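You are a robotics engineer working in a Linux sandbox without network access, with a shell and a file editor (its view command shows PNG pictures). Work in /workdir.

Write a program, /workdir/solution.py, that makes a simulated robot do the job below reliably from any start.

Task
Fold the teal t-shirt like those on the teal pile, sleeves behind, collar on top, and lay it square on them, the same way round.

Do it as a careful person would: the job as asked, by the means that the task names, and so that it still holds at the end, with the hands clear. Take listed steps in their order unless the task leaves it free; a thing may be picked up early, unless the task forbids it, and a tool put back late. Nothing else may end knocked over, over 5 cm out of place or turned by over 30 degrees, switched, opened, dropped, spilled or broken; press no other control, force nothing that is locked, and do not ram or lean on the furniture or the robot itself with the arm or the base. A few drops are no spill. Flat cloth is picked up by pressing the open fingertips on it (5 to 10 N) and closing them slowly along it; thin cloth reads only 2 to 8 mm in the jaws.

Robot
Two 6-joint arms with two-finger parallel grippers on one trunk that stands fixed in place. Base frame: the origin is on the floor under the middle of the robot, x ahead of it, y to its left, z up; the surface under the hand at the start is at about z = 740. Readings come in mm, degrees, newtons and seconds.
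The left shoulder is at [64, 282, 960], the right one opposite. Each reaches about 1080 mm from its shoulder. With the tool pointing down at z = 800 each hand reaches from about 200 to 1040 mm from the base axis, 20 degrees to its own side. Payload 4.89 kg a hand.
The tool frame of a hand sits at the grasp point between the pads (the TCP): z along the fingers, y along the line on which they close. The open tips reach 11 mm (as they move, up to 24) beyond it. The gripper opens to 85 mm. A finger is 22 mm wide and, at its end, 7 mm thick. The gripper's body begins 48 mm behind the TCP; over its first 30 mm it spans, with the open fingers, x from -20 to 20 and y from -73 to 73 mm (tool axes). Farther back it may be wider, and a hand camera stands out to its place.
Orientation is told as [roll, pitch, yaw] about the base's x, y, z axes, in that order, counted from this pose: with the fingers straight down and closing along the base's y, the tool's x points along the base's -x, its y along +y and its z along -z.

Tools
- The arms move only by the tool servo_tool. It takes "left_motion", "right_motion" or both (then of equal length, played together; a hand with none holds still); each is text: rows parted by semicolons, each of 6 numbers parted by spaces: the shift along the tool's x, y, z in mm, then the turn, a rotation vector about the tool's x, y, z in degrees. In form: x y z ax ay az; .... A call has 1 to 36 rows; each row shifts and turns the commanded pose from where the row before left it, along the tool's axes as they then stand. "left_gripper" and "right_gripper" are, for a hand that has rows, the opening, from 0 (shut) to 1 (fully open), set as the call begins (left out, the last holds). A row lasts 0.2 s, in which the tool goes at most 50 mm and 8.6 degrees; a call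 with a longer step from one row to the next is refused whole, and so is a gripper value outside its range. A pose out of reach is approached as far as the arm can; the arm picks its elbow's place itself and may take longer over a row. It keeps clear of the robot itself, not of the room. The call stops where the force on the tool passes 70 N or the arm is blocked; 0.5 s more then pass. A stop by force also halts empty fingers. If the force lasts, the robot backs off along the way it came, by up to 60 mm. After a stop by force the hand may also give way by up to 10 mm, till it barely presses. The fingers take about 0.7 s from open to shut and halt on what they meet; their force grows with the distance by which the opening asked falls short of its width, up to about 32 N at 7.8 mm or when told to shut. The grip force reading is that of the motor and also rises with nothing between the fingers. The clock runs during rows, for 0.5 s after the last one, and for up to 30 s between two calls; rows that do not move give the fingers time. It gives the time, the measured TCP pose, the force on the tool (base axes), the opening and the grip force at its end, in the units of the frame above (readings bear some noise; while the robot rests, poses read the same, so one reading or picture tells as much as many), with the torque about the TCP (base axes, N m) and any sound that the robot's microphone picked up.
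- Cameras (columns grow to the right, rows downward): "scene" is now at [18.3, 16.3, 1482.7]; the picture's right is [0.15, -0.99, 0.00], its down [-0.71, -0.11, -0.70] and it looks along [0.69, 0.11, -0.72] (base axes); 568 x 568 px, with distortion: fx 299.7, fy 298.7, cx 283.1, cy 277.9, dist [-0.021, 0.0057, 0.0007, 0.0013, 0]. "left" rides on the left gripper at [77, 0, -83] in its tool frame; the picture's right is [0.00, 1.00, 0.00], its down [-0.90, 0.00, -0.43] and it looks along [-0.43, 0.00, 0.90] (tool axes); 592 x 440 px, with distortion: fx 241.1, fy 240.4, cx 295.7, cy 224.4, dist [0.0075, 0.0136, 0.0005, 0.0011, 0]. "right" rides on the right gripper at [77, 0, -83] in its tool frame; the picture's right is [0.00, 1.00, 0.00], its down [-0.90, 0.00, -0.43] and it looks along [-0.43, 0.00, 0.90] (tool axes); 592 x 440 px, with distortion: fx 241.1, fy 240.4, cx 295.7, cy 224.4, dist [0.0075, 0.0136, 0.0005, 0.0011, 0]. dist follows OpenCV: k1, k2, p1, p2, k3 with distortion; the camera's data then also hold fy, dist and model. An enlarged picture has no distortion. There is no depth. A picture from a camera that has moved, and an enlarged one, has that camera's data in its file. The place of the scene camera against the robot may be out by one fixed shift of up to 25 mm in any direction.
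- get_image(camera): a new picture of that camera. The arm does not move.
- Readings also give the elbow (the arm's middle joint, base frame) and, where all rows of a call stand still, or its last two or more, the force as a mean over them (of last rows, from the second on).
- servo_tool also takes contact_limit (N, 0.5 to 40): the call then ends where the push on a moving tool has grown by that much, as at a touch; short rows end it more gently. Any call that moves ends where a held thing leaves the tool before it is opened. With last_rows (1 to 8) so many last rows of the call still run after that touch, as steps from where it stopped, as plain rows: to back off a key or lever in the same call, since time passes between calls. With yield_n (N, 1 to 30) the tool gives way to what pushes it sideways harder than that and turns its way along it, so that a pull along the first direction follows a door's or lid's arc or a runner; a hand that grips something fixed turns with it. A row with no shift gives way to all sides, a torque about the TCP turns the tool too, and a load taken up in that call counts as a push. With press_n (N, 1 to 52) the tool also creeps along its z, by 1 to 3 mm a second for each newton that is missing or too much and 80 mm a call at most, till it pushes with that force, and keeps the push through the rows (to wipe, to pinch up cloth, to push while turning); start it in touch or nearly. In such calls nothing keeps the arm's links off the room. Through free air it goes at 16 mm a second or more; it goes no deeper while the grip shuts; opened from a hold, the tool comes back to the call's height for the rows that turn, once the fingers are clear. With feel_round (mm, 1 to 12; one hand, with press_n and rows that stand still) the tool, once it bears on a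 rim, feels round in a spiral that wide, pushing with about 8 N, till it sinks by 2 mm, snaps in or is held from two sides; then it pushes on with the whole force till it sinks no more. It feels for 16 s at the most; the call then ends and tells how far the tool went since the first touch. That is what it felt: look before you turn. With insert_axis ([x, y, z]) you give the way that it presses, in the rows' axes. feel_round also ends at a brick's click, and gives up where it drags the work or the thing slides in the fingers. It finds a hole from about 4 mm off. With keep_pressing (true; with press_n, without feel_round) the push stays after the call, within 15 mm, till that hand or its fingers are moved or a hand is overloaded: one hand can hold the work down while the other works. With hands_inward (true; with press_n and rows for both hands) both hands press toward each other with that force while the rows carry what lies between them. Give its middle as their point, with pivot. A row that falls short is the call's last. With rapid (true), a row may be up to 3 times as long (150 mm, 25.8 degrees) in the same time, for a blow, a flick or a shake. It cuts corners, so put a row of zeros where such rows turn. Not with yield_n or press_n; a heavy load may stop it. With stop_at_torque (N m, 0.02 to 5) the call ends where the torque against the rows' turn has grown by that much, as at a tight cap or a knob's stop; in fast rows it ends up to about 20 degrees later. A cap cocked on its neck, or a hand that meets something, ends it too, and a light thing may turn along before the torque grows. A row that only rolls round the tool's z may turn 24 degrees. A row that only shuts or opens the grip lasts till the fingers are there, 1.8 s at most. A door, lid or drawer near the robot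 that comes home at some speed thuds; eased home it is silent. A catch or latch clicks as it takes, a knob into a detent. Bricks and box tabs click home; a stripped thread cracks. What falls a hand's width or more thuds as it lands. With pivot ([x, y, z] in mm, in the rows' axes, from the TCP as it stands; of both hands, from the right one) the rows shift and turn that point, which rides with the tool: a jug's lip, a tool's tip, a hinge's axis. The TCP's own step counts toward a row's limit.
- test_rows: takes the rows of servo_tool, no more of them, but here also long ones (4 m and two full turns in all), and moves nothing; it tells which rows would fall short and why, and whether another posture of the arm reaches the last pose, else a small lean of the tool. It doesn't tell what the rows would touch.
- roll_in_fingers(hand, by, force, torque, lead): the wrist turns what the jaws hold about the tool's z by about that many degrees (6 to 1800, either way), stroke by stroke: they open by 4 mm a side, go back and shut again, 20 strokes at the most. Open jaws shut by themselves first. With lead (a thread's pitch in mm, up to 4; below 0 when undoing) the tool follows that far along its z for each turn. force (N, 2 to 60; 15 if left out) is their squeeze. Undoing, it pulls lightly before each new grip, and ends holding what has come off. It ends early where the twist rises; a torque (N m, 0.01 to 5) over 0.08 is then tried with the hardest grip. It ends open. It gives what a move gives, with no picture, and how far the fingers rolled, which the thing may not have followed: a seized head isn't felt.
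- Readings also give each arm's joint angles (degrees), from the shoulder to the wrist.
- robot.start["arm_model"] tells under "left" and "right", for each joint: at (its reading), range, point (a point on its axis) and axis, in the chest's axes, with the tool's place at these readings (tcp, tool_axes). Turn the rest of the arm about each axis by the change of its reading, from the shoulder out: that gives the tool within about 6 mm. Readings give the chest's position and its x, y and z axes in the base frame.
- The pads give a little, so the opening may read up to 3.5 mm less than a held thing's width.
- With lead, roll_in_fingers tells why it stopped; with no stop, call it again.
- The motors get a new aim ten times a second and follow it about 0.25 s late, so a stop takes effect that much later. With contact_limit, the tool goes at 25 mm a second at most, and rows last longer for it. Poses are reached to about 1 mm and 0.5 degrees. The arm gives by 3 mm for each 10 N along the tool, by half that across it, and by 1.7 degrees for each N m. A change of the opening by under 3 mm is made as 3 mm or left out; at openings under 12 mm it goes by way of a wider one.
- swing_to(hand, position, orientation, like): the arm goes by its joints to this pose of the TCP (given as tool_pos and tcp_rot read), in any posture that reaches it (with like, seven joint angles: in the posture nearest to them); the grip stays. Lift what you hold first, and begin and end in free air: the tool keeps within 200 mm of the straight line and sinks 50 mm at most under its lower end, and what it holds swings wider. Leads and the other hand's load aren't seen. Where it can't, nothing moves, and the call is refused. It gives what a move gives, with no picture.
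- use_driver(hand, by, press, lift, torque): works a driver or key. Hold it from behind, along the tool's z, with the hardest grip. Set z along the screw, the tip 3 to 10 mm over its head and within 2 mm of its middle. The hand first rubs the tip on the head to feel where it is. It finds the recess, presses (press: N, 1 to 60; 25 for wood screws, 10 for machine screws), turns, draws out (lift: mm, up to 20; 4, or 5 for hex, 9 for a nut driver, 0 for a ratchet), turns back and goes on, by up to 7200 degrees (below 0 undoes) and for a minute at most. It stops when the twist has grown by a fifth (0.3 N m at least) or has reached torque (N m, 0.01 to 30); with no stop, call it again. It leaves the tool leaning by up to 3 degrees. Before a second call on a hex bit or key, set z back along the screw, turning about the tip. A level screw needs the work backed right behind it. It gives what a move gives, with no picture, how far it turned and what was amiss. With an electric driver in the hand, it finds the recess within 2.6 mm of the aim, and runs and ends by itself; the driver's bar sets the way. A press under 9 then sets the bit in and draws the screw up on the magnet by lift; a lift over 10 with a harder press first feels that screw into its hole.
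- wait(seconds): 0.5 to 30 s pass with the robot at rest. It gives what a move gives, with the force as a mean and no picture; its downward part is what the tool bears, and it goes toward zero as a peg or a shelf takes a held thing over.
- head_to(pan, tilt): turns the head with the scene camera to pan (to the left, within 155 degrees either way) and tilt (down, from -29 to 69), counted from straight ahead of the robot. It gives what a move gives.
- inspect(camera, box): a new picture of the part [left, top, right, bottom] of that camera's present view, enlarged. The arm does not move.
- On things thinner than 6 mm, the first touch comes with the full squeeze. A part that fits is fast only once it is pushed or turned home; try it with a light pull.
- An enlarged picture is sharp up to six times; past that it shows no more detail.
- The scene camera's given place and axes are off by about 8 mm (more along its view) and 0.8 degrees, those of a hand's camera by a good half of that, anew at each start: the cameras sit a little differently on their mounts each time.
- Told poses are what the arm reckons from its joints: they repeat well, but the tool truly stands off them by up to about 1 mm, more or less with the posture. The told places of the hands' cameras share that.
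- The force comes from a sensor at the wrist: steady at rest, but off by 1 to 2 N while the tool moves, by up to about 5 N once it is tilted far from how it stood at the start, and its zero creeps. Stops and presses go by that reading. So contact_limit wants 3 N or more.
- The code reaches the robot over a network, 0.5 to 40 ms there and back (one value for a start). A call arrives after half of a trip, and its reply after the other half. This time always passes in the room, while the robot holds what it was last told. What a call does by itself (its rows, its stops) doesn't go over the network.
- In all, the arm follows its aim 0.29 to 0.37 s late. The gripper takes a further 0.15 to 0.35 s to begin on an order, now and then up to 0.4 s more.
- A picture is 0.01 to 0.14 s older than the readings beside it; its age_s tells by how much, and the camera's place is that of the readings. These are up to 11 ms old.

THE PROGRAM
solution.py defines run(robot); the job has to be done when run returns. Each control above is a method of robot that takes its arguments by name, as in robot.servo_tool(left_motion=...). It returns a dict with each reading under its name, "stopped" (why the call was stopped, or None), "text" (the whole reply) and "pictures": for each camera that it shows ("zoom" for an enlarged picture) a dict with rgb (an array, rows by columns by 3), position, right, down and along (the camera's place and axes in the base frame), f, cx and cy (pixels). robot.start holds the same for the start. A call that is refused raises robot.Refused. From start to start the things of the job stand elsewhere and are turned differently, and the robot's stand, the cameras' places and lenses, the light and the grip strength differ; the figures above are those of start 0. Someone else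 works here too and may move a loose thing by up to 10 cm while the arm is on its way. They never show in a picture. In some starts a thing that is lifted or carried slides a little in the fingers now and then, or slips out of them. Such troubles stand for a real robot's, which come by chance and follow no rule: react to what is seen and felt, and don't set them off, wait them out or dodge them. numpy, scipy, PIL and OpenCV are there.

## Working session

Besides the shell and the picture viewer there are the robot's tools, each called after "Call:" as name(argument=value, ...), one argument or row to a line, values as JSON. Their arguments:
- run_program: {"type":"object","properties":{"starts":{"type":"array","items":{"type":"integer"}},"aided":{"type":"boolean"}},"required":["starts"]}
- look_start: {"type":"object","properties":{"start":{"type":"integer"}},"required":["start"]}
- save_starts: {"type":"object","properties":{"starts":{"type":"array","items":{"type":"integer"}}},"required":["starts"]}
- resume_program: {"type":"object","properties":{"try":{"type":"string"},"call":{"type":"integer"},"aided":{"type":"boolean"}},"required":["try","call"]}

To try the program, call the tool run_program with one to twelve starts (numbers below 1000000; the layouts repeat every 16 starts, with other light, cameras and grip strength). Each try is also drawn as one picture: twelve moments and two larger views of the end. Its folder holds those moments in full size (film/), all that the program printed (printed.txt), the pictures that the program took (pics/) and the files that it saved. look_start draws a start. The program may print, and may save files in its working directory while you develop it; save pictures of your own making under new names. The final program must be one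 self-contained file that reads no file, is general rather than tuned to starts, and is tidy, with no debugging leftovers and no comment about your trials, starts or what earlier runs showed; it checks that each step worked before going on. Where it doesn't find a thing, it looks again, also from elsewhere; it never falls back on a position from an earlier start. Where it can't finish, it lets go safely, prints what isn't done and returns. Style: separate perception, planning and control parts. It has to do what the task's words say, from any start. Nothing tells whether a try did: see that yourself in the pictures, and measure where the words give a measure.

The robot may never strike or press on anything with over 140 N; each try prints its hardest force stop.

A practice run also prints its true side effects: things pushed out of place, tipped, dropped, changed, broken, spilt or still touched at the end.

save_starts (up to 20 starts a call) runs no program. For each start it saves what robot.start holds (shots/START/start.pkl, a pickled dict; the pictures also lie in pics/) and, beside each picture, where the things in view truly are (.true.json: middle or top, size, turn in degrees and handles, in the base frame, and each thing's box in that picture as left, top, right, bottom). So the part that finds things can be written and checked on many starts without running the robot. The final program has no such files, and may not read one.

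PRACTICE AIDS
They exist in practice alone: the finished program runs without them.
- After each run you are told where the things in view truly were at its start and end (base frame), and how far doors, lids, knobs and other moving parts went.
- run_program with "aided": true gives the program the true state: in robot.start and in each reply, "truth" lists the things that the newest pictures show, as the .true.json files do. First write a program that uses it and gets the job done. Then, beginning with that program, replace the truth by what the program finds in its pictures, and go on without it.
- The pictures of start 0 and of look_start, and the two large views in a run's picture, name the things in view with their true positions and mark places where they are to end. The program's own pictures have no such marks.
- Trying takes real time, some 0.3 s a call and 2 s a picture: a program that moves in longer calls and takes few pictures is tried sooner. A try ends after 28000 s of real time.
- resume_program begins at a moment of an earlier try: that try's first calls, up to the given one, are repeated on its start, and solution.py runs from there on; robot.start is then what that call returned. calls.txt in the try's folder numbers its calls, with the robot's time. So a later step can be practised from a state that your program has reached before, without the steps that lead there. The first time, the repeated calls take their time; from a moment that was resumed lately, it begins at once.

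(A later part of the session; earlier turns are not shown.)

```bash
cd /workdir; cat src/e_planning.py
```

```text
# ----------------------------------------------------------------------------------------
# Planning: room for the arms, grasps and paths
# ----------------------------------------------------------------------------------------
# A path is a list of legs; a leg is (mm a row, {hand: pose}). A leg without poses is a pause.

FAST, CARRY, LAY, SLOW = 130.0, 70.0, 42.0, 20.0
STILL = (SLOW, {})
LOOKOUT = {hand: np.array([500.0, SIDE[hand] * 350, 1180, 0, 0, 0]) for hand in HANDS}
ASIDE = {hand: np.array([380.0, SIDE[hand] * 560, 1150, 0, 0, 0]) for hand in HANDS}
HOVER = 100.0
LAYER = 3.0
LEAST_MARGIN = -8.0
LEANS = np.vstack([[0, 0], 14 * heading(np.arange(0, 360, 60)), 28 * heading(np.arange(30, 360, 60))])


def shortfall(margin, wanted):
    return np.maximum(wanted - margin, 0.0) ** 2


@dataclass
class Bench:
    """The table top, the pile on it and the arms that work there."""

    arms: dict
    low: np.ndarray
    high: np.ndarray
    z: float
    pile: Rect = None
    pile_top: float = None

    def on_table(self, places):
        return np.minimum(places - self.low, self.high - places).min(-1)

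    def room(self, places, overhang):
        """How far cloth at these places is from the wall, the pile, hanging over too far and being out of sight."""
        edges = np.minimum(places - self.low + [overhang, 0], self.high - places - [30, 0]).min(-1)
        sight = 2 * places[..., 0] + 50 - np.abs(places[..., 1])
        return np.minimum(np.minimum(edges, sight), -1.5 * self.pile.depth(places) - 40)

    def middle(self):
        """The middle of the wider stretch of table beside the pile, as far as both hands reach it."""
        ys = self.pile.corners()[:, 1]
        ends = max((self.low[1], ys.min()), (ys.max(), self.high[1]), key=lambda e: e[1] - e[0])
        return np.array([np.clip(self.low[0] + 280, 560, 720), np.mean(np.clip(ends, -650, 650))])

    def margin(self, poses):
        """How far the arms stay from the end of their reach, the wall, the table, the trunk and each other."""
        margins, bulk = [pose[..., 0] - 170 for pose in poses.values()], []
        for hand, arm in self.arms.items():
            reach, balls = arm.posture(poses.get(hand, ASIDE[hand]))
            clear = np.minimum(self.high[0] - balls[..., 0], balls[..., 2] - self.z + 15)
            clear[..., 5:] = np.minimum(clear[..., 5:], norm(balls[..., 5:, :2]) - np.where(balls[..., 5:, 2] > 1200, 75, 150))
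            margins += [reach, (clear - Arm.RADII).min(-1)]
            bulk.append(np.moveaxis(balls, -1, 0).astype(np.float32))
        apart = np.sqrt(sum((a[..., None] - b[..., None, :]) ** 2 for a, b in zip(*bulk))) - (Arm.RADII[:, None] + Arm.RADII)
        return np.min(np.broadcast_arrays(*margins, apart.min((-2, -1)) - 38), axis=0)

    def effort(self, poses):
        """How awkward these poses are."""
        return 5 * shortfall(self.margin(poses), 25) + 0.5 * sum(norm(pose[..., 4:]) ** 2 for pose in poses.values())

    def effort_at(self, places, z):
        """How awkward it is to have the fingertips over these places {hand: places}."""
        return self.effort({hand: self.arms[hand].pose_at(at_height(place, z), self.arms[hand].azimuth(place), self.z)
                            for hand, place in places.items()})

    def pinch_effort(self, places):
        return self.effort_at(places, self.z) + sum(
            3 * shortfall(self.on_table(place), 45) + 0.3 * shortfall(900 - norm(place - self.arms[hand].base), 0)
            for hand, place in places.items())


def by_hands(a, b):
    """Two places, shared out between the hands as their sides of the table suggest."""
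    a_is_left = (dot(a - b, turned(unit(a + b + [400, 0]), 90)) > 0)[..., None]
    return {"left": np.where(a_is_left, a, b), "right": np.where(a_is_left, b, a)}


def line_angle(left, right):
    """The angle of the line from the right hand to the left one, within half a turn of their lying side by side."""
    return 90 + wrap(bearing(left - right) - 90)


def plan_sightings(bench, view):
    """Sets of poses whose shut fingertips show against the bare table."""
    arms, z, eye = bench.arms, bench.z, view.camera.position
    green = view.colour[..., 1]
    top = view.seen & (bench.on_table(view.grid) > 0)
    bare = ~grown(~top | (green < 0.7 * np.median(green[top])), 70)
    places = view.grid[::20, ::20][bare[::20, ::20]]
    behind = view.camera.cast(at_height(places, z + 45), z)
    places = places[(view.value_at(bare.astype(np.float32), behind) > 0.9) & (np.abs(bearing(places - eye[:2])) < 38)]
    usable = {}
    for hand in HANDS:
        distance = norm(places - arms[hand].base)
        usable[hand] = places[(distance > 380) & (distance < 820) & (places[:, 0] > 470)]
    sets, taken = [], np.array([[650.0, 0.0]])
    for _ in range(5):
        poses, limit = {}, usable["left"][:, 1].max(initial=-1000) - 300
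        for hand in HANDS[::-1]:
            free = usable[hand][SIDE[hand] * (usable[hand][:, 1] - limit) > 0]
            if len(free):
                spot = free[np.argmax(norm(free[:, None] - taken).min(1))]
                taken, limit = np.vstack([taken, spot]), spot[1] + 290
                sight = np.append(spot, z + 40) - eye
                steep = max(0.0, np.degrees(np.arctan2(-sight[2], np.hypot(*sight[:2]))) - 44)
                pose = tip_pose(eye + sight, bearing(sight) + 90 * SIDE[hand], -steep * unit(sight[:2]), z)
                poses = {**poses, hand: pose} if bench.margin({**poses, hand: pose}) > 0 else poses
        sets += [poses] if poses else []
    return sets


def pinch_options(bench, hand, grasp, surface, leeway, turn_to_come, opening):
    """The best poses that set both open fingertips on the surface, and their costs.

    A grasp is a place and the way along which the fingers close, give or take the leeway.
    """
    place, closing = grasp
    azimuth = bench.arms[hand].azimuth(place)
    turn, flip, lean = (a.ravel() for a in np.meshgrid(np.arange(-leeway, leeway + 1, 15), (90, -90), (0, 12, 22, 32)))
    yaw = azimuth + wrap(closing + turn + flip - azimuth)
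    outward = heading(yaw) * np.sign(np.cos(np.radians(yaw - azimuth)))[:, None]
    poses = tip_pose(np.append(place, surface), yaw, lean[:, None] * outward, surface, opening)
    margin = np.minimum(bench.arms[hand].posture(poses)[0], bench.arms[hand].posture(raised(poses, HOVER))[0])
    cost = np.abs(turn) + 0.8 * lean + 0.15 * np.abs(yaw - azimuth) + np.maximum(np.abs(yaw + turn_to_come) - 110, 0)
    best = np.argsort(cost + shortfall(margin, 10))[:22]
    return poses[best], cost[best]


def plan_pinches(bench, grasps, surface, leeway, later_angle=90.0, opening=PINCH_OPENING):
    """The poses for grasps {hand: grasp}, or None if they can't be made."""
    places = np.array([place for place, _ in grasps.values()])
    if bench.on_table(places).min() < 8 or surface < bench.pile_top and bench.pile.depth(places).max() > -35:
        return None
    turn = later_angle - line_angle(grasps["left"][0], grasps["right"][0]) if len(grasps) == 2 else 0.0
    options = {hand: pinch_options(bench, hand, grasp, surface, leeway, turn, opening) for hand, grasp in grasps.items()}
    picks = dict(zip(options, np.indices([len(cost) for _, cost in options.values()]).reshape(len(options), -1)))
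    poses = {hand: options[hand][0][pick] for hand, pick in picks.items()}
    above = {**ASIDE, **{hand: raised(pose, HOVER) for hand, pose in poses.items()}}
    on_the_way = [{hand: LOOKOUT[hand] + share * (above[hand] - LOOKOUT[hand]) for hand in HANDS} for share in (0.75, 1)]
    margin = np.min([bench.margin(stage) for stage in (poses, *on_the_way)], axis=0)
    cost = sum(options[hand][1][pick] for hand, pick in picks.items()) + 0.1 * shortfall(margin, 20)
    best = np.argmin(cost + 1e4 * (margin < LEAST_MARGIN))
    return {hand: pose[best] for hand, pose in poses.items()} if margin[best] >= LEAST_MARGIN else None


def plan_pairs(bench, first, second, leeway):
    """The poses for two grasps on the table, first by the hands that suit them and then the other way round."""
    if by_hands(first[0], second[0])["left"][1] != first[0][1]:
        first, second = second, first
    plans = (plan_pinches(bench, dict(zip(HANDS, pair)), bench.z + LAYER, leeway) for pair in ((first, second), (second, first)))
    return filter(None, plans)


def cheapest_walk(costs, states, stiffness):
    """One of the states for each row of costs, such that these costs and the changes of state sum up to least."""
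    changes = stiffness * norm(states[:, None] - states) ** 2
    totals = list(itertools.accumulate(costs, lambda total, cost: (total + changes).min(1) + cost))
    picks = [totals.pop().argmin()]
    while totals:
        picks.append((totals.pop() + changes[picks[-1]]).argmin())
    return states[picks[::-1]]


class Hold:
    """How the hands hold the cloth: a span apart on a line, each turned by its twist against that line.

    A station is [x, y, z, the line's angle, slack]: the hands are that much closer than the span.
    The legs of a hold are (mm a row, station).
    """

    def __init__(self, poses, stretch=0.0, station=None):
        tips = np.array([tip_of(poses[hand]) for hand in HANDS if hand in poses])
        angle = line_angle(*tips) if len(tips) == 2 else 90.0
        self.twist = {hand: pose[3] - angle for hand, pose in poses.items()}
        self.span = norm((tips[0] - tips[-1])[:2]) + stretch
        self.station = np.array([*tips.mean(0), angle, 0.0]) if station is None else station

    def places(self, stations):
        half = np.maximum(self.span - stations[..., 4:], 0) / 2 * (len(self.twist) - 1) * heading(stations[..., 3])
        return {hand: stations[..., :2] + SIDE[hand] * half for hand in self.twist}

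    def poses(self, bench, stations, leans=(0.0, 0.0)):
        poses = {}
        for hand, place in self.places(stations).items():
            arm = bench.arms[hand]
            yaw = stations[..., 3] + self.twist[hand] if len(self.twist) == 2 else arm.azimuth(place)
            poses[hand] = arm.pose_at(at_height(place, stations[..., 2]), yaw, bench.z + 5, leans[HANDS.index(hand)])
        return poses

    def efforts(self, bench, stations):
        """How awkward these stations are with each pair of further leans."""
        effort = bench.effort(self.poses(bench, stations[..., None, None, :], (LEANS[:, None], LEANS)))
        return (effort + np.zeros((len(LEANS), len(LEANS)))).reshape(*stations.shape[:-1], -1)

    def hung(self, points):
        """Where places on the table come to hang, as [drop, way along the line], and the side on which most lie."""
        along, across = turned(points - self.station[:2], -self.station[3]).T
        return joined(np.abs(across), along), int(np.sign(across.mean()))

    def extent(self, change):
        return norm(change[..., :3]) + np.radians(np.abs(change[..., 3])) * self.span / 2 + np.abs(change[..., 4]) / 2

    def path(self, bench, legs, least=LEAST_MARGIN):
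        """The path through these legs, eased at their ends, the hands leaning to keep the arms apart; or None."""
        knots = np.array([self.station] + [end for _, end in legs])
        extents, numbers = self.extent(np.diff(knots, axis=0)), np.arange(len(knots))

        def shares(spacings):
            return np.concatenate([i + np.linspace(0, 1, int(count) + 2)[1:] for i, count in enumerate(extents / spacings)])

        steps = np.array([step for step, _ in legs])
        keys, rows = np.append(0, shares(100.0)), shares(steps)
        rows -= np.sin(2 * np.pi * rows) / (4 * np.pi)
        pairs = np.reshape(list(itertools.product(LEANS, LEANS)), (-1, 4))
        leans = blend(rows, keys, cheapest_walk(self.efforts(bench, blend(keys, numbers, knots)), pairs, 1.0))
        poses = self.poses(bench, blend(rows, numbers, knots), (leans[:, :2], leans[:, 2:]))
        if bench.margin(poses).min() < least:
            return None
        return [(1.7 * steps[int(share - 1e-6)], dict(zip(poses, row))) for share, *row in zip(rows, *poses.values())]

    def route(self, bench, legs, least=LEAST_MARGIN):
        """These legs, after one that lifts the cloth by way of the handiest station if that is needed; or None."""
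        start, goal = self.station, legs[0][1]
        if start[2] > goal[2] - 100 and self.path(bench, legs, least):
            return legs
        hub = np.array([620, np.clip(bench.middle()[1], -150, 150), 0, 90, 0])
        ways = [start + 0.1 * (goal - start), (start + goal) / 2, hub]
        vias = np.array([[*place[:2], start[2] + rise * (goal[2] - start[2]), turn[3], goal[4]]
                         for place, turn, rise in itertools.product(ways, ways, (0.3, 0.65, 0.95))])
        passed = np.stack([(start + vias) / 2, vias, (2 * vias + goal) / 3, (vias + 2 * goal) / 3])
        cost = self.efforts(bench, passed).min(-1).sum(0) + self.extent(vias - start) + self.extent(goal - vias)
        for via in vias[np.argsort(cost + 0.7 * (goal[2] - vias[:, 2]))[:2]]:
            if self.path(bench, [(CARRY, via)] + legs, least):
                return [(CARRY, via)] + legs
        return None


@dataclass
class Laying:
    """A way to lay hanging cloth down so that it trails from the hands."""

    drag: float
    step: float
    slack: float
    overhang: float
    heaped: float = 0.0

    def legs(self, centre, angle, trail, length, surface):
        """The lowest part is let down in a heap, the rest is laid and dragged a little, and then the tension is eased."""
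        def station(place, height, slack=0.0):
            return joined(*np.moveaxis(place, -1, 0), surface + height, angle, slack)

        start, carry = centre + trail * (length - self.heaped + self.drag), 1.5 * self.step
        return [(carry, station(start, length + 50)), (SLOW + self.heaped / 5, station(start, length - self.heaped + 8)),
                (self.step, station(centre, 10)), (SLOW, station(centre, 10, self.slack))]


def plan_lay(bench, hold, outline, sides, later_cost, laying):
    """The cost of the best place to lay the hanging cloth, and the legs that do it; None if there is none.

    The outline is given as [drop, way along the hands' line]. Of the sides {side: cost}, 1 brings
    the face that looks at the robot to the top. later_cost tells what a place means for the next steps.
    """
    length, two = outline[:, 0].max(), len(hold.twist) == 2
    x, y, angle, side = (a.ravel() for a in np.meshgrid(
        np.arange(bench.low[0] + 25, bench.high[0] - 40, 32), np.arange(max(bench.low[1], -600), min(bench.high[1], 800), 32),
        np.arange(-10, 191, 10) if two else np.arange(0, 360, 15), list(sides)))
    centre, along, trail = joined(x, y), heading(angle), heading(angle + 90 * side)
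    line = angle if two else np.full(len(angle), 90.0)
    (_, above), _, (_, end), _ = laying.legs(centre, line, trail, length, bench.z)
    possible = np.ones(len(centre), bool)
    for stations in (above, end):
        for hand, place in hold.places(stations).items():
< truncated lines 275-311 >
            laying = Laying(45, LAY * 1.2, 10, 110, heaped) if len(hold.twist) == 2 else Laying(45, CARRY, 0, -20, heaped)
            plan = plan_lay(bench, hold, outline, sides, later_cost, laying)
            plans += [(plan[0] + cost, plan[1])] if plan else []
    return min(plans, key=lambda plan: plan[0], default=None)


def corner_grasp(patch, corner):
    inward = patch.inward(corner)
    return corner + 22 * inward, bearing(inward)


def plan_one_corner(bench, patch, surface, skip):
    """One hand's pose on a part of the cloth that stands out and is not known only as a high part's shadow."""
    def merit(corner):
        facing = -patch.inward(corner) @ unit(corner - patch.view.camera.position[:2])
        heaped = patch.area < 90000 and np.ptp(patch.outline, axis=0).max() < 450
        return norm(corner - patch.centre) - (300 * max(facing, 0) if heaped else 0)

    found = []
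    for corner in [*sorted(patch.corners(), key=merit, reverse=True), *patch.outline[::25]]:
        grasp = corner_grasp(patch, corner)
        hands = sorted(HANDS, key=lambda hand: norm(grasp[0] - bench.arms[hand].base))
        poses = next(filter(None, (plan_pinches(bench, {hand: grasp}, surface, 90) for hand in hands)), None)
        found += [poses] if poses else []
        if len(found) > skip:
            break
    return found[-1] if found else None


def ends_and_apex(points):
    """The two points farthest apart, the one nearer the apex first, and the apex farthest from their line."""
    hull = hull_of(points)
    apart = norm(hull[:, None] - hull)
    a, b = hull[list(np.unravel_index(apart.argmax(), apart.shape))]
    apex = hull[np.abs((hull - a) @ turned(unit(b - a), 90)).argmax()]
    return (a, b, apex) if norm(a - apex) < norm(b - apex) else (b, a, apex)


def plan_two_corners(bench, patch, by_ends):
    """Poses on the two ends of a drawn-out shirt, or else on its apex and one end."""
    near, far, apex = ends_and_apex(patch.outline)
    for pair in [(near, far)] if by_ends else [(apex, near), (apex, far)]:
        for poses in plan_pairs(bench, *(corner_grasp(patch, corner) for corner in pair), 90):
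            if norm(pair[0] - pair[1]) > 280 and plan_showing(bench, Hold(poses)):
                return poses
    return None


def clear_edges(fit):
    """The shirt's edges that lie clear at both ends, as {(end, end): their two grasps}."""
    ends, corners = {}, fit.patch.corners()
    for side in (1, -1):
        for name, point in (("hem", HEM_CORNER * [1, side]), ("cuff", CUFF * [1, side])):
            corner = min(corners, key=lambda c: norm(c - fit.place(point)), default=None)
            if fit.misfit_near(point, 40) < 16 and corner is not None and norm(corner - fit.place(point)) < 45:
                ends[name, side] = corner_grasp(fit.patch, corner)[0]
        for y in (SHOULDER[1] - 70, SHOULDER[1] - 15):
            point = np.array([top_edge_at(y), y * side])
            if fit.misfit_near(point, 35) < 14:
                ends["shoulder", side] = fit.patch.inside_edge(fit.place(point), fit.angle, 22)
    edges = [(("hem", side), (name, side)) for side in (1, -1) for name in ("shoulder", "cuff")]
    edges += [((name, 1), (name, -1)) for name in ("hem", "shoulder")]
    return {edge: [(ends[end], bearing(ends[edge[0]] - ends[edge[1]]) + 90) for end in edge]
            for edge in edges if all(end in ends for end in edge)}


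def plan_flat_lay(bench, hold, outline, marks, face_side):
    """The cost and legs for laying the open shirt face up, so that it can be folded across.

    The marks are the two ends of that fold and the collar. The fold is handiest with the collar ahead.
    """
    def later_cost(place):
        first, second, collar = (place(mark.clip([0, -np.inf])) for mark in marks)
        hands = by_hands(first, second)
        behind = dot(turned(hands["left"] - hands["right"], 90), collar - first) > 0
        return bench.pinch_effort(hands) + 0.2 * bench.effort_at(hands, bench.z + 150) + 1500 * behind

    return plan_loose_lay(bench, hold, outline, {face_side: 0.0, -face_side: WRONG_FACE_COST}, later_cost)


def fold_marks(fit):
    return fit.place([[SHIRT_MIDDLE[0], side * SHOULDER[1]] for side in (1, -1)] + [[0, 0]])


def plan_edge(bench, fit, penalties):
    """The edge by which the shirt is best lifted and laid flat, and the poses for it; None if there is none."""
    plans = []
    for edge, grasps in clear_edges(fit).items():
        name = f"{edge[0][0]} and {edge[1][0]}"
        for poses in plan_pairs(bench, *grasps, 90):
            hold = Hold(poses)
            outline, body_side = hold.hung(fit.place(shirt_outline()))
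            legs = plan_showing(bench, hold)
            plan = legs and plan_flat_lay(bench, Hold(poses, 20, legs[-1][1]), outline, hold.hung(fold_marks(fit))[0],
                                          body_side if fit.face_up else -body_side)
            plans += [(plan[0] + penalties.get(name, 0), name, poses)] if plan else []
    return min(plans, key=lambda plan: plan[0])[1:] if plans else None


def plan_showing(bench, hold):
    """The legs that lift the cloth and let it hang free before the camera, with room to stretch it; or None."""
    height, y = 710 if len(hold.twist) == 2 else 790, np.clip(bench.middle()[1], -200, 200)
    for x in (680, 590, 500):
        shown = np.array([x, y, bench.z + height, 90, 30])
        legs = hold.route(bench, [(CARRY * 1.2, shown), (FAST, shown - [0, 0, 0, 0, 150])])
        if legs:
            return legs[:-1]
    return None


def plan_spreading_lay(bench, hold, hanging):
    """The legs that lay the shown cloth down so that the grasps that come next are within reach, or None."""
    outline = hanging.outline[::4].clip([0, -np.inf])
    length = outline[:, 0].max()
    if len(hold.twist) == 1:
        outline = np.array([[0, 0], [150, 110], [length, 90], [length, -90], [150, -110]])
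        pair, sides = [[20, 0], [length - 20, 0]], {1: 0.0}
    else:
        fit = ShirtFit(hanging)
        if fit.share > 0.4 and hanging.area > 200000:
            plan = plan_flat_lay(bench, hold, outline, fold_marks(fit), -1 if hanging.logo is None else 1)
            return plan and plan[1]
        near, _, apex = ends_and_apex(outline)
        pair, sides = (apex, near), {1: 0.0, -1: 0.0}
    plan = plan_loose_lay(bench, hold, outline, sides, lambda place: bench.pinch_effort(by_hands(*map(place, pair))))
    return plan and plan[1]


# ----------------------------------------------------------------------------------------
# Planning: folding and stacking
# ----------------------------------------------------------------------------------------
# The shirt is first folded across, its hem under its shoulders. It is then lifted by one lengthwise
# fold line, so that both flaps hang down and can't swing out. On the pile the far flap is laid first,
# and the body back over it and over the near flap.

STRETCH = 40.0
COLLAR_POINTS = 14.0
CREASE_BULGE = 15.0
COLLAR_INSET, CREASE_INSET = 74.0, 24.0


@dataclass
class Stacking:
    """A way to lay the halved shirt on the pile at this place: by the fold line on this side, this hand at the collar."""

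    pile: Rect
    side: int
    collar_hand: str
    cost: float = 0.0

    @property
    def angle(self):
        return self.pile.angle + (0 if self.collar_hand == "left" else 180)

    def shared(self, collar_end, crease_end):
        return {hand: collar_end if hand == self.collar_hand else crease_end for hand in HANDS}

    def fold_line(self, length):
        """Where the hands take a halved shirt of this length, in its own frame."""
        return joined([-COLLAR_INSET, CREASE_INSET - length], self.side * (self.pile.width / 2 + 7))

    def legs(self, top):
        """The cloth lags behind the hands where they turn, and the fold stands out beyond them where they end."""
        def station(across, height, slack=0.0):
            along = (COLLAR_POINTS + CREASE_INSET - COLLAR_INSET) / 2 + 3
            return np.array([*self.pile.place([along, self.side * across]), top + height, self.angle, slack])

        half = self.pile.width / 2
        drop, turn = CUFF[1] + half + 5, (-half - 28, 2 * half + 10)
        above = (CARRY, station(turn[0] + drop - turn[1], drop + 40))
        return [above, above, above, (30, station(turn[0] + drop - turn[1], drop)), (30, station(*turn)),
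                (30, station(half - 13, 16)), (SLOW, station(half - 13, 16, 25))]


def plan_stackings(bench):
    """The ways to lay the shirt on the pile, each with the pile pushed as far as both hands need; the best first."""
    pile, ways = bench.pile, []
    inward = pile.angle - 90 * np.sign(pile.centre[1]) + np.arange(-30, 31, 15)
    shifts = np.vstack([[0, 0], (np.arange(40, 450, 30)[:, None, None] * heading(inward)).reshape(-1, 2)])
    on_table = bench.on_table(pile.corners()[:, None] + shifts).min(0)
    shifts = shifts[on_table >= min(5, on_table[0])]
    for side, collar_hand in itertools.product((1, -1), HANDS):
        way = Stacking(pile, side, collar_hand)
        ends = way.shared(*(np.array([*place, 0, pile.angle, 0, 0]) for place in pile.place(way.fold_line(pile.length + 40))))
        hold, (above, *_, turn, end, _) = Hold(ends), (station for _, station in way.legs(bench.pile_top))
        stations = np.array([above, turn, end])[:, None] + joined(*shifts.T, 0, 0, 0)
        cost = hold.efforts(bench, stations).min(-1).sum(0) + 18 * norm(shifts) + 600 * shifts.any(1)
        goal = Rect(pile.centre + shifts[cost.argmin()], pile.angle, pile.length, pile.width)
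        ways.append(Stacking(goal, side, collar_hand, cost.min()))
    return sorted(ways, key=lambda way: way.cost)


def plan_clearing(bench):
    """A place for the pile that leaves the table before the robot free to work on."""
    away = -np.sign(bench.middle()[1] - bench.pile.centre[1])
    ys = away * bench.pile.corners()[:, 1]
    room = max(away * bench.low[1], away * bench.high[1]) - ys.max() - 15
    return bench.pile.centre + [0, away * np.clip(150 - ys.min(), 0, max(room, 0)) * (ys.min() < 70)]


def plan_halving(bench, fit, length, ways):
    """The poses and legs that lift the shirt this far below its collar and lay it down on its hem, handy for one of the ways."""
    ends = [(fit.patch.inside_edge(fit.place([-length, side * HEM_CORNER[1]]), fit.angle + 90 * side, 22), fit.angle)
            for side in (1, -1)]
    plans = []
    for poses in plan_pairs(bench, *ends, 15):
        hold = Hold(poses, STRETCH)
        outline, rim, *lines = (hold.hung(fit.place(points))[0] for points in (
            shirt_outline(length), evenly(hull_of(shirt_outline(length)), 130), *(way.fold_line(length) for way in ways)))

        def later_cost(place, rim=rim, lines=lines):
            costs, placed = [], np.array([place(point) for point in rim])
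            for way, line in zip(ways, lines):
                hands = way.shared(*map(place, line))
                turn = np.abs(line_angle(*hands.values()) - way.angle)
                costs.append(way.cost + bench.pinch_effort(hands) + 0.1 * turn ** 2 + 4 * shortfall(-turn, -115)
                             + 3 * shortfall(-way.pile.depth(placed).max(0), 45))
            return np.min(costs, axis=0)

        sides = {hold.hung(fit.place([LOGO]))[1]: 0.0}
        plan = plan_lay(bench, hold, outline, sides, later_cost, Laying(35, LAY, STRETCH, 90))
        plans += [(plan[0], poses, plan[1])] if plan else []
    return min(plans, key=lambda plan: plan[0])[1:] if plans else None


def plan_stack(bench, halved, way):
    """The poses and legs that take the halved shirt by a fold line and lay it on the pile in this way, or None."""
    line = way.fold_line(halved.length_at(way.side * way.pile.width / 2))
    grasps = way.shared(*((place, halved.frame.angle + 90) for place in halved.frame.place(line)))
    poses = plan_pinches(bench, grasps, bench.z + 2 * LAYER, 0, way.angle, DEEP_OPENING)
    if poses is None:
        return None
    hold = Hold(poses, STRETCH / 2)
    legs = all(abs(way.angle + twist) < 90 for twist in hold.twist.values()) and hold.route(bench, way.legs(bench.pile_top), 0.0)
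    return (poses, legs) if legs else None


def plan_look_down(bench, place):
    """A hand and the pose from which its camera looks down on a place, past the fingers; or None."""
    for height, hand in itertools.product((540, 480, 420), sorted(HANDS, key=lambda h: norm(place - bench.arms[h].base))):
        yaw = bench.arms[hand].azimuth(place) + np.arange(-150, 151, 30)
        poses = joined(*place, bench.pile_top + height, yaw, *(-13 * heading(yaw)).T)
        poses[:, :3] -= axes_of(poses) @ Arm.HAND_BALLS[-1]
        margin = bench.margin({hand: poses})
        if margin.max() > 10:
            return hand, poses[np.argmax(np.minimum(margin, 30))]
    return None


def plan_withdrawal(arms, poses, floor):
    """The path that raises these hands off the cloth and takes them out of the camera's way."""
    tips = {hand: tip_of(pose) for hand, pose in poses.items()}
    clear = {hand: raised(pose, np.clip(floor + 90 - tips[hand][2], 0, 35)) for hand, pose in poses.items()}
    high = {hand: arms[hand].pose_at(np.append(tip[:2] + 0.2 * (LOOKOUT[hand] - poses[hand])[:2], max(tip[2], floor + 160)),
                                     poses[hand][3], floor, poses[hand][4:] / 2) for hand, tip in tips.items()}
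    return [(LAY, clear), (FAST, high), (FAST, {hand: LOOKOUT[hand] for hand in poses})]


def plan_push(bench, goal, lean):
    """The hand, its path and the pile's shift for sliding it toward a goal with the tips of the open fingers; or None."""
    pile, shift = bench.pile, goal - bench.pile.centre
    for normal in sorted(pile.angle + np.arange(0, 360, 90), key=lambda a: abs(wrap(bearing(shift) - a)))[:2]:
        slant = np.clip(wrap(bearing(shift) - normal), -32, 32)
        way = heading(normal + slant)
        depth = (pile.width if abs(wrap(normal - pile.angle, 180)) > 45 else pile.length) / 2 + 11
        contact = pile.centre - way * depth / np.cos(np.radians(slant))
        end = contact + way * (shift @ way)
        tips = at_height([contact - 35 * way, end, end - 25 * way], bench.z)
        for hand in sorted(HANDS, key=lambda h: norm(contact - bench.arms[h].base)):
            arm = bench.arms[hand]
            outward, azimuth = np.sign(heading(normal) @ (contact - arm.base)), arm.azimuth(contact)
            for tilt, yaw in itertools.product((lean, 0, 15 * outward, 30 * outward), (normal + 180, normal)):
                poses = tip_pose(tips, azimuth + wrap(yaw - azimuth), tilt * heading(normal), bench.z + 5, FULL_OPENING)
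                poses = np.vstack([raised(poses[0], 130), poses, raised(poses[2], 130)])
                if shift @ way > 10 and bench.margin({hand: poses}).min() > 0:
                    return hand, [(step, {hand: pose}) for step, pose in zip((FAST, LAY, SLOW, SLOW, CARRY), poses)], end - contact
    return None
```

```bash
cd /workdir; cat src/f_control.py src/g_job.py
```

```text
# ----------------------------------------------------------------------------------------
# Control
# ----------------------------------------------------------------------------------------

MOST_ROWS = 36
PRESS = 8.0
RELEASE_OPENING = 30.0


def rows_between(poses):
    """The text of the rows that lead through these poses, one after the other."""
    rows = []
    for a, b in zip(poses, poses[1:]):
        back = axes_of(a).T
        turn = Rotation.from_matrix(back @ axes_of(b)).as_rotvec(degrees=True)
        rows.append(" ".join(f"{v:.2f}" for v in (*(back @ (b[:3] - a[:3])), *turn)))
    return ";".join(rows)


def row_poses(starts, path):
    """Each hand's pose at the start and after every row, and whether a row needs the rapid mode."""
    poses = {hand: [pose] for hand, pose in starts.items()}
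    rapid = False
    for step, targets in path:
        changes = {hand: targets.get(hand, way[-1]) - way[-1] for hand, way in poses.items()}
        shift = max(norm(change[:3]) for change in changes.values())
        turn = max(norm(change[3:]) for change in changes.values())
        count = max(1, int(np.ceil(max(shift / min(step, 148), turn / (8.2 * np.clip(step / 50, 1, 3))))))
        rapid |= shift / count > 49.5 or turn / count > 8.3
        for hand, way in poses.items():
            way.extend(way[-1] + changes[hand] * np.arange(1, count + 1)[:, None] / count)
    return poses, bool(rapid)


class Body:
    """The robot's arms, fingers and head."""

    def __init__(self, robot):
        self.robot = robot
        self.readings = robot.start
        chest = np.array(robot.start["chest position"])
        self.arms = {hand: Arm(hand, robot.start["arm_model"][hand], chest) for hand in HANDS}
        self.eye = np.array(robot.start["pictures"]["scene"]["position"])
        self.mending = None

    def pose(self, hand):
        position = np.array(self.readings[f"{hand}_tool_pos"])
        turn = Rotation.from_euler("xyz", self.readings[f"{hand}_tcp_rot"], degrees=True)
        yaw = self.arms[hand].azimuth(position)
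        return pose_of(position, turn.as_matrix() @ FINGERS_DOWN, yaw)

    def force(self, hand):
        return np.array(self.readings.get(f"{hand}_mean force", self.readings[f"{hand}_contact_force"]))

    def opening(self, hand):
        return self.readings[f"{hand}_gripper_width"]

    def holding(self):
        return {hand: self.pose(hand) for hand in HANDS if 0.8 < self.opening(hand) < 25}

    def follow(self, path, openings=None, hands=(), **options):
        """Run a path. Unless a touch is awaited, it has to arrive."""
        openings = openings or {}
        hands = [h for h in HANDS if h in hands or h in openings or any(h in leg[1] for leg in path)]
        poses, rapid = row_poses({hand: self.pose(hand) for hand in hands}, path)
        grips = {f"{hand}_gripper": width / FULL_OPENING for hand, width in openings.items()}
        mode = {"rapid": True} if rapid else {}
        for first in range(0, len(poses[hands[0]]) - 1, MOST_ROWS):
            part = {hand: poses[hand][first:first + MOST_ROWS + 1] for hand in hands}
            motions = {f"{hand}_motion": rows_between(way) for hand, way in part.items()}
            try:
                self.readings = self.robot.servo_tool(**motions, **grips, **mode, **options)
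            except self.robot.Refused as refusal:
                raise Trouble(f"a move was refused: {refusal}") from refusal
            if options:
                return
            if self.readings["stopped"]:
                raise Trouble(self.readings["stopped"])
            if any(norm(self.pose(hand)[:3] - way[-1][:3]) > 25 for hand, way in part.items()):
                raise Trouble("a hand fell short")
            grips = {}

    def carry(self, path):
        """Run a path with cloth in every hand that it moves, and check that it is still there."""
        if not path:
            raise Trouble("no way to carry the shirt")
        self.follow(path)
        if not {hand for _, poses in path for hand in poses} <= set(self.holding()):
            raise Trouble("the cloth slipped out of the fingers")

    def withdraw(self, floor):
        """Raise the hands and take them out of the camera's way; one at a time if they hinder each other."""
        for hands in (HANDS, ("left",), ("right",), ("left",)):
            with contextlib.suppress(Trouble):
                self.follow(plan_withdrawal(self.arms, {hand: self.pose(hand) for hand in hands}, floor))
            if all(norm(self.pose(hand)[:3] - LOOKOUT[hand][:3]) < 30 for hand in HANDS):
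                return
        for hand in HANDS:
            with contextlib.suppress(self.robot.Refused):
                self.readings = self.robot.swing_to(hand=hand, position=LOOKOUT[hand][:3].tolist(), orientation=[0, 0, 0])

    def hover(self, poses, height, opening):
        """Bring these hands over their poses, and the other one out of their way."""
        above = {hand: raised(pose, height) for hand, pose in poses.items()}
        self.follow([(FAST, {**ASIDE, **above})], dict.fromkeys(poses, opening))

    def touch(self, hand):
        """Lower the shut fingers gently till they meet something, and tell its height."""
        self.follow([(2.0, {hand: raised(self.pose(hand), -70)})], contact_limit=4)
        if not self.readings["stopped"]:
            raise Trouble("the fingers met nothing")
        return tip_of(self.pose(hand))[2]

    def pinch(self, poses):
        """From above these poses, press the open fingertips on the cloth and shut them."""
        free = {hand: self.force(hand)[2] for hand in poses}
        self.follow([(LAY, {hand: raised(pose, 16) for hand, pose in poses.items()}), (8.0, poses)])
        if not all(4.5 < self.force(hand)[2] - free[hand] < 12 for hand in poses):
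            self.follow([STILL] * 4, hands=poses, press_n=PRESS)
        self.follow([STILL], dict.fromkeys(poses, 0.0))
        if any(self.opening(hand) > 12 for hand in poses):
            self.follow([STILL] * 4, hands=poses)
        if not set(poses) <= set(self.holding()):
            raise Trouble("the fingers caught no cloth")

    def stretch(self, room, tension):
        """Move the hands apart, each by this much at most, till the cloth between them is taut."""
        poses = self.holding()
        step = np.array([*heading(Hold(poses).station[3]), 0, 0, 0, 0])
        self.follow([(SLOW, {hand: pose + SIDE[hand] * room * step for hand, pose in poses.items()})], contact_limit=tension)
        if len(self.holding()) < 2:
            raise Trouble("the cloth slipped out of the fingers")

    def let_go(self, hands=HANDS):
        self.follow([STILL], dict.fromkeys(hands, RELEASE_OPENING))

    def look_at(self, point):
        d = np.asarray(point) - self.eye
        tilt = np.degrees(np.arctan2(-d[2], np.hypot(d[0], d[1])))
        aim = np.array([bearing(d), np.clip(tilt, -25, 65)])
        if np.abs(aim - self.readings["head pan, tilt"]).max() > 2:
            self.readings = self.robot.head_to(pan=float(aim[0]), tilt=float(aim[1]))

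    def picture(self, camera="scene"):
        picture = self.robot.get_image(camera=camera)["pictures"][camera]
        return Camera(picture, self.mending if camera == "scene" else None)

    def close_up(self, wide, points, border, camera="scene"):
        """An enlarged picture of the part of the wide one that holds these points."""
        picture = self.robot.inspect(camera=camera, box=wide.box_round(points, border))["pictures"]["zoom"]
        return Camera(picture, self.mending if camera == "scene" else None)


# ----------------------------------------------------------------------------------------
# Looking round
# ----------------------------------------------------------------------------------------

ROOM_LOW, ROOM_HIGH = (100, -1100), (1350, 1200)
PACKET_HEIGHT = 20.0


class Scout:
    """Takes the pictures and touches that tell where things are, and keeps the bench up to date."""

    def __init__(self, body):
        self.body = body
        self.bench = None

    def survey(self):
        body, z = self.body, NOMINAL_TABLE_Z
        body.follow([(FAST, LOOKOUT)], dict.fromkeys(HANDS, 0.0))
        view, patches = self.search(z, lambda view: blobs(view.cloth(), 30000))
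        self.bench = bench = Bench(body.arms, *find_table(view, view.grid[patches[0]].mean(0)), z)
        self.calibrate(view)
        bench.pile_top = bench.z + 40
        _, bench.pile = self.search(bench.pile_top, lambda view: self.pile_near(view.camera, likely_piles(view), 0.8))
        self.feel_pile()
        self.check_pile()
        body.look_at([*bench.middle(), bench.z])
        bench.low, bench.high = find_table(PlaneView.level(body.picture(), ROOM_LOW, ROOM_HIGH, bench.z), bench.middle())

    def search(self, z, finder):
        """Turn the head over the table till the finder finds something in a view."""
        for pan in (0, -30, 30, -55, 55):
            self.body.look_at([*(self.body.eye[:2] + 740 * heading(pan)), z])
            view = PlaneView.level(self.body.picture(), ROOM_LOW, ROOM_HIGH, z)
            found = finder(view)
            if found:
                return view, found
        raise Trouble("the shirts aren't to be seen")

    def calibrate(self, view):
        """Mend the scene camera's place by watching the fingertips, and feel the table's height."""
        body, bench, sightings, heights = self.body, self.bench, [], []
        for poses in plan_sightings(bench, view):
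            if len(sightings) >= 6:
                break
            with contextlib.suppress(Trouble):
                body.hover(poses, 180, 0.0)
                body.follow([(CARRY, poses), STILL])
                body.look_at(np.mean([pose[:3] for pose in poses.values()], axis=0))
                wide = body.picture()
                for hand in poses:
                    camera = body.close_up(wide, tip_of(body.pose(hand))[None], 45)
                    found = find_fingertip(camera, body.pose(hand))
                    sightings += [(camera.picture, *found)] if found else []
                if not heights:
                    hand, pose = next(iter(poses.items()))
                    body.follow([(LAY, {hand: tip_pose(tip_of(pose) - [0, 0, 20], pose[3], (0, 0), bench.z)}), STILL])
                    heights.append(body.touch(hand))
            body.withdraw(bench.z)
        body.mending = fit_mending(sightings)
        bench.z = heights[0] if heights else bench.z

    def feel_pile(self):
        body, bench = self.body, self.bench
        hand = min(HANDS, key=lambda h: norm(bench.pile.centre - body.arms[h].base))
        arm, tip = body.arms[hand], np.append(bench.pile.centre, bench.pile_top + 30)
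        poses = {hand: arm.pose_at(tip, arm.azimuth(tip), bench.z)}
        with contextlib.suppress(Trouble):
            body.hover(poses, HOVER, 0.0)
            body.follow([(LAY, poses), STILL])
            bench.pile_top = body.touch(hand)
        body.withdraw(bench.z)

    def close_view(self, wide, places, z):
        camera = self.body.close_up(wide, at_height(hull_of(places), z), 14)
        return PlaneView.level(camera, places.min(0) - 200, places.max(0) + 200, z)

    def pile_near(self, wide, places, least_fit, load=0.0):
        """The pile, with a load this high on it, that fits best at one of these places; or None."""
        top = self.bench.pile_top + load
        found = [find_pile(self.close_view(wide, place + 290 * heading(np.arange(0, 360, 30)), top), place, self.bench.z + 2, top)
                 for place in places]
        return max((pair for pair in found if pair and pair[1] > least_fit), key=lambda pair: pair[1], default=[None])[0]

    def check_pile(self, load=0.0):
        """Look whether the pile is still where it was and follow it if it has moved. Tells whether it shows clearly."""
        bench = self.bench
        self.body.look_at([*bench.pile.centre, bench.z])
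        wide = self.body.picture()
        pile = clear = self.pile_near(wide, [bench.pile.centre], 0.55 if load else 0.85, load)
        if pile is None and not load:
            pile = self.pile_near(wide, [bench.pile.centre], 0.6)
            pile = pile if pile and norm(pile.centre - bench.pile.centre) > 15 else None
        if pile and abs(wrap(pile.angle - bench.pile.angle)) < 45:
            bench.pile = replace(bench.pile, centre=pile.centre, angle=pile.angle) if load or not clear else pile
        return clear is not None

    def shirt(self, load=0.0):
        """The cloth on the table, or None if there is none beside the pile and a load this high on it."""
        body, bench, z = self.body, self.bench, self.bench.z + LAYER

        def finder(view):
            pile = view.inside(box_shadow(view.camera, bench.pile, bench.z, bench.pile_top + load, z, 12))
            return Patch.largest(view, pile | (bench.on_table(view.grid) < -150))

        def look_at(place):
            body.look_at([*place, z])
            return finder(PlaneView.level(body.picture(), bench.low - 160, bench.high + 60, z))

        patch = look_at(bench.middle()) or look_at(bench.pile.centre) or look_at([bench.middle()[0], bench.high[1]])
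        if patch is None:
            return None
        if (grown(patch.mask, 10) & ~patch.view.seen).any():
            patch = look_at(patch.centre) or patch
        return finder(self.close_view(patch.view.camera, patch.outline, z)) or patch

    def hanging(self, hold):
        bench = self.bench
        corners = np.vstack([at_height(bench.pile.corners(15), z) for z in (bench.z, bench.pile_top)])
        patch = hanging_patch(self.body.picture(), hold.station[:3], hold.station[3], corners)
        if patch is None:
            raise Trouble("no cloth hangs from the hands")
        return patch

    def from_above(self, margin):
        """The cloth within this margin of the pile, as a hand's camera sees it from straight above; or None."""
        body, bench = self.body, self.bench
        plan = plan_look_down(bench, bench.pile.centre)
        if plan is None:
            raise Trouble("no way to look down on the pile")
        hand, pose = plan
        body.hover({hand: pose}, 0, FULL_OPENING)
        body.follow([STILL], hands=[hand])
        z, rim = bench.pile_top + PACKET_HEIGHT / 2, bench.pile.corners(90)
        view = PlaneView.level(body.close_up(body.picture(hand), at_height(rim, z), 0, hand), rim.min(0), rim.max(0), z)
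        body.withdraw(bench.z)
        return Patch.largest(view, bench.pile.depth(view.grid) < -margin)


# ----------------------------------------------------------------------------------------
# The job
# ----------------------------------------------------------------------------------------

MOST_STEPS = 60
MOST_STACKINGS = 4
FOLD_TENSION = 5.0
FOLD_TOLERANCE, STACK_TOLERANCE = 18.0, 21.0


class Job:
    """Look, take the step that the shirt's state calls for, and look again."""

    def __init__(self, robot):
        self.body = Body(robot)
        self.scout = Scout(self.body)
        self.pile_home = None
        self.bare_pile = None
        self.halved = False
        self.on_pile = False
        self.moves = []

    @property
    def bench(self):
        return self.scout.bench

    @property
    def packet_length(self):
        return self.bench.pile.length + COLLAR_POINTS

    # Parts of moves

    def take(self, move, poses, opening=PINCH_OPENING):
        self.moves.append(move)
        self.body.hover(poses, HOVER, opening)
        self.body.pinch(poses)

    def take_taut(self, move, poses, opening=PINCH_OPENING):
        """Take a fold line by its ends and pull it straight."""
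        self.take(move, poses, opening)
        self.body.carry([(SLOW, {hand: raised(pose, 25) for hand, pose in self.body.holding().items()}), STILL])
        self.body.stretch(STRETCH, FOLD_TENSION)

    def carry(self, legs, stretch=0.0):
        self.body.carry(legs and Hold(self.body.holding(), stretch).path(self.bench, legs, 2 * LEAST_MARGIN))

    def lay(self, legs, stretch=0.0):
        self.carry(legs, stretch)
        self.body.let_go()
        self.body.withdraw(self.bench.z)

    def hang_and_lay(self):
        """Let the held cloth hang out, and lay it down where the next step can get at it."""
        body = self.body
        self.halved = False
        self.carry(plan_showing(self.bench, Hold(body.holding())))
        self.on_pile = False
        if len(body.holding()) == 2:
            body.stretch(min(150.0, max(820 - Hold(body.holding()).span, 10) / 2), 3.5)
        else:
            body.follow([STILL] * 2, hands=body.holding())
        hold = Hold(body.holding(), -14)
        self.lay(plan_spreading_lay(self.bench, hold, self.scout.hanging(hold)), -14)

    def lift_and_lay(self, move, poses):
        self.body.look_at([*self.bench.middle(), self.bench.z + 280])
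        self.take(move, poses)
        self.hang_and_lay()

    def slide_pile(self, goal):
        """Push the pile to a place, looking after each push. Leaned fingers keep off a shirt that lies on it."""
        body, bench = self.body, self.bench
        for _ in range(4):
            plan = norm(goal - bench.pile.centre) > 20 and plan_push(bench, goal, 25 if self.on_pile else 0)
            if not plan:
                return
            if self.pile_home is None:
                self.pile_home = bench.pile.centre
            hand, path, shift = plan
            body.hover(path[0][1], 0, FULL_OPENING)
            body.follow(path[1:])
            bench.pile = replace(bench.pile, centre=bench.pile.centre + shift)
            body.withdraw(bench.z)
            self.scout.check_pile(PACKET_HEIGHT if self.on_pile else 0.0)

    # Moves

    def spread(self, fit):
        """One move toward a shirt that lies flat and face up."""
        bench, patch, recent = self.bench, fit.patch, self.moves[-4:]
        plan = None
        if fit.share > 0.45 and patch.area > (140000 if self.halved else 180000):
            plan = plan_edge(bench, fit, {move: 6000 * recent.count(move) for move in recent})
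        stuck = recent[-3:] == ["apex"] * 3 or recent[-1:] in ([], ["trouble"]) and patch.area < 150000
        if plan is None and not stuck:
            by_ends = self.halved or recent[-1:] == ["one corner"]
            plan = "ends" if by_ends else "apex", plan_two_corners(bench, patch, by_ends)
        if plan is None or plan[1] is None:
            plan = "one corner", plan_one_corner(bench, patch, bench.z + 2 * LAYER, recent.count("trouble"))
        if plan[1] is None:
            raise Trouble("no part of the shirt is within reach")
        self.lift_and_lay(*plan)

    def take_off_pile(self):
        bench = self.bench
        along, across = [(0.25, 0), (0, 0.3), (0, -0.3), (-0.3, 0)][self.moves[-8:].count("trouble") % 4]
        grasp = bench.pile.place([along * bench.pile.length, across * bench.pile.width]), bench.pile.angle
        hands = sorted(HANDS, key=lambda hand: norm(grasp[0] - bench.arms[hand].base))
        poses = next(filter(None, (plan_pinches(bench, {hand: grasp}, bench.pile_top + PACKET_HEIGHT, 90) for hand in hands)), None)
        if poses is None:
            raise Trouble("the top of the pile is out of reach")
        self.lift_and_lay("one corner", poses)

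    def halve(self, fit, length, ways):
        """Lift the shirt this far below its collar and lay it down on its hem. Tells whether that could be planned."""
        plan = plan_halving(self.bench, fit, length, ways)
        if plan:
            self.take_taut("across", plan[0])
            self.lay(plan[1])
            self.halved = True
        return bool(plan)

    def stack(self, halved, ways):
        """Lay the halved shirt on the pile, or first bring the pile within reach. Tells whether either could be planned."""
        bench = self.bench
        for way in ways:
            way = replace(way, pile=bench.pile) if self.moves[-1] == "push" else way
            plan = way.pile.depth(halved.patch.outline).max() < -15 and plan_stack(bench, halved, way)
            if plan and norm(way.pile.centre - bench.pile.centre) > 20:
                self.moves.append("push")
                self.slide_pile(way.pile.centre)
            elif plan:
                self.bare_pile = self.scout.from_above(25)
                self.take_taut("stack", plan[0], DEEP_OPENING)
                self.halved, self.on_pile = False, True
                self.lay(plan[1])
            if plan:
                return True
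        return False

    def fold(self, fit):
        """The next folding move, if the shirt lies well enough for it. Tells whether one was made."""
        bench, length = self.bench, self.packet_length - CREASE_BULGE
        slack = min(2 * self.moves.count("across") + self.moves.count("shoulder and shoulder"), 14)
        if not fit.face_up or fit.share < 0.55 or not fit.free_sleeves():
            return False
        ways = [way for way in plan_stackings(bench) if way.side in fit.free_sleeves()]
        if not self.halved:
            flat = max(fit.misfit_near([-length, side * HEM_CORNER[1]], 55) for side in (1, -1)) < 16 + slack
            return flat and self.halve(fit, length, ways)
        halved = HalvedShirt(fit)
        if max(halved.flaws(self.packet_length, bench.pile.width).values()) > FOLD_TOLERANCE - 2 + slack:
            return False
        return self.stack(halved, ways) or self.moves[-3:].count("across") < 2 and self.halve(fit, halved.length_at(0) - 16, ways)

    def step(self):
        """Look at the shirt and do what comes next. Tells whether there is a shirt to work on."""
        pile_is_bare = not self.on_pile and self.scout.check_pile()
        patch = self.scout.shirt(3 * PACKET_HEIGHT if self.on_pile else 0.0)
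        if patch is None and pile_is_bare:
            return False
        if patch is None or self.on_pile and patch.area < 20000:
            self.take_off_pile()
        else:
            fit = ShirtFit(patch, self.packet_length if self.halved else np.inf)
            if not self.fold(fit):
                self.spread(fit)
        return True

    def recover(self):
        """Put down whatever is still held and clear the view."""
        body, bench = self.body, self.bench
        self.moves.append("trouble")
        held = body.holding()
        if held and max(pose[2] for pose in held.values()) > bench.z + 120:
            self.halved = False
            hand = min(held, key=lambda h: norm(bench.middle() - body.arms[h].base))
            other = HANDS[1 - HANDS.index(hand)]
            with contextlib.suppress(Trouble):
                body.let_go([other])
                body.follow(plan_withdrawal(body.arms, {other: body.pose(other)}, bench.z) + [(FAST, {other: ASIDE[other]})])
                self.hang_and_lay()
                self.moves.append("one corner")
            with contextlib.suppress(Trouble):
                if hand in body.holding():
                    body.follow([(CARRY, {hand: body.arms[hand].pose_at(np.append(bench.middle(), bench.z + 60), 0, bench.z)})])
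        with contextlib.suppress(Trouble):
            body.let_go()
        body.withdraw(bench.z)

    def put_shirt_on_pile(self):
        """Work till the shirt lies well on the pile. Tells what is amiss in the end."""
        with contextlib.suppress(Trouble):
            self.slide_pile(plan_clearing(self.bench))
        for _ in range(MOST_STEPS):
            try:
                if not self.step():
                    return ["the shirt is no longer on the table"]
                if self.moves[-1] == "stack":
                    flaws = stack_flaws(self.bench.pile, self.bare_pile, self.scout.from_above(85))
                    amiss = [f"the shirt on the pile is {flaw}" for flaw, size in flaws.items() if size > STACK_TOLERANCE]
                    if not amiss or self.moves.count("stack") >= MOST_STACKINGS:
                        return amiss
            except Trouble:
                self.recover()
        return ["the shirt isn't folded and on the pile"]

    def put_pile_back(self):
        """Tells what is amiss in the end."""
        for _ in range(3):
            if self.pile_home is None or norm(self.pile_home - self.bench.pile.centre) < 25:
                return []
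            try:
                self.slide_pile(self.pile_home)
            except Trouble:
                self.recover()
                self.scout.check_pile(PACKET_HEIGHT if self.on_pile else 0.0)
        return ["the pile isn't back in its place"] * int(norm(self.pile_home - self.bench.pile.centre) > 40)

    def run(self):
        try:
            self.scout.survey()
            amiss = self.put_shirt_on_pile() + self.put_pile_back()
        except Trouble as trouble:
            amiss = [str(trouble)]
        for text in amiss:
            print(f"Not done: {text}.")


def run(robot):
    Job(robot).run()
```

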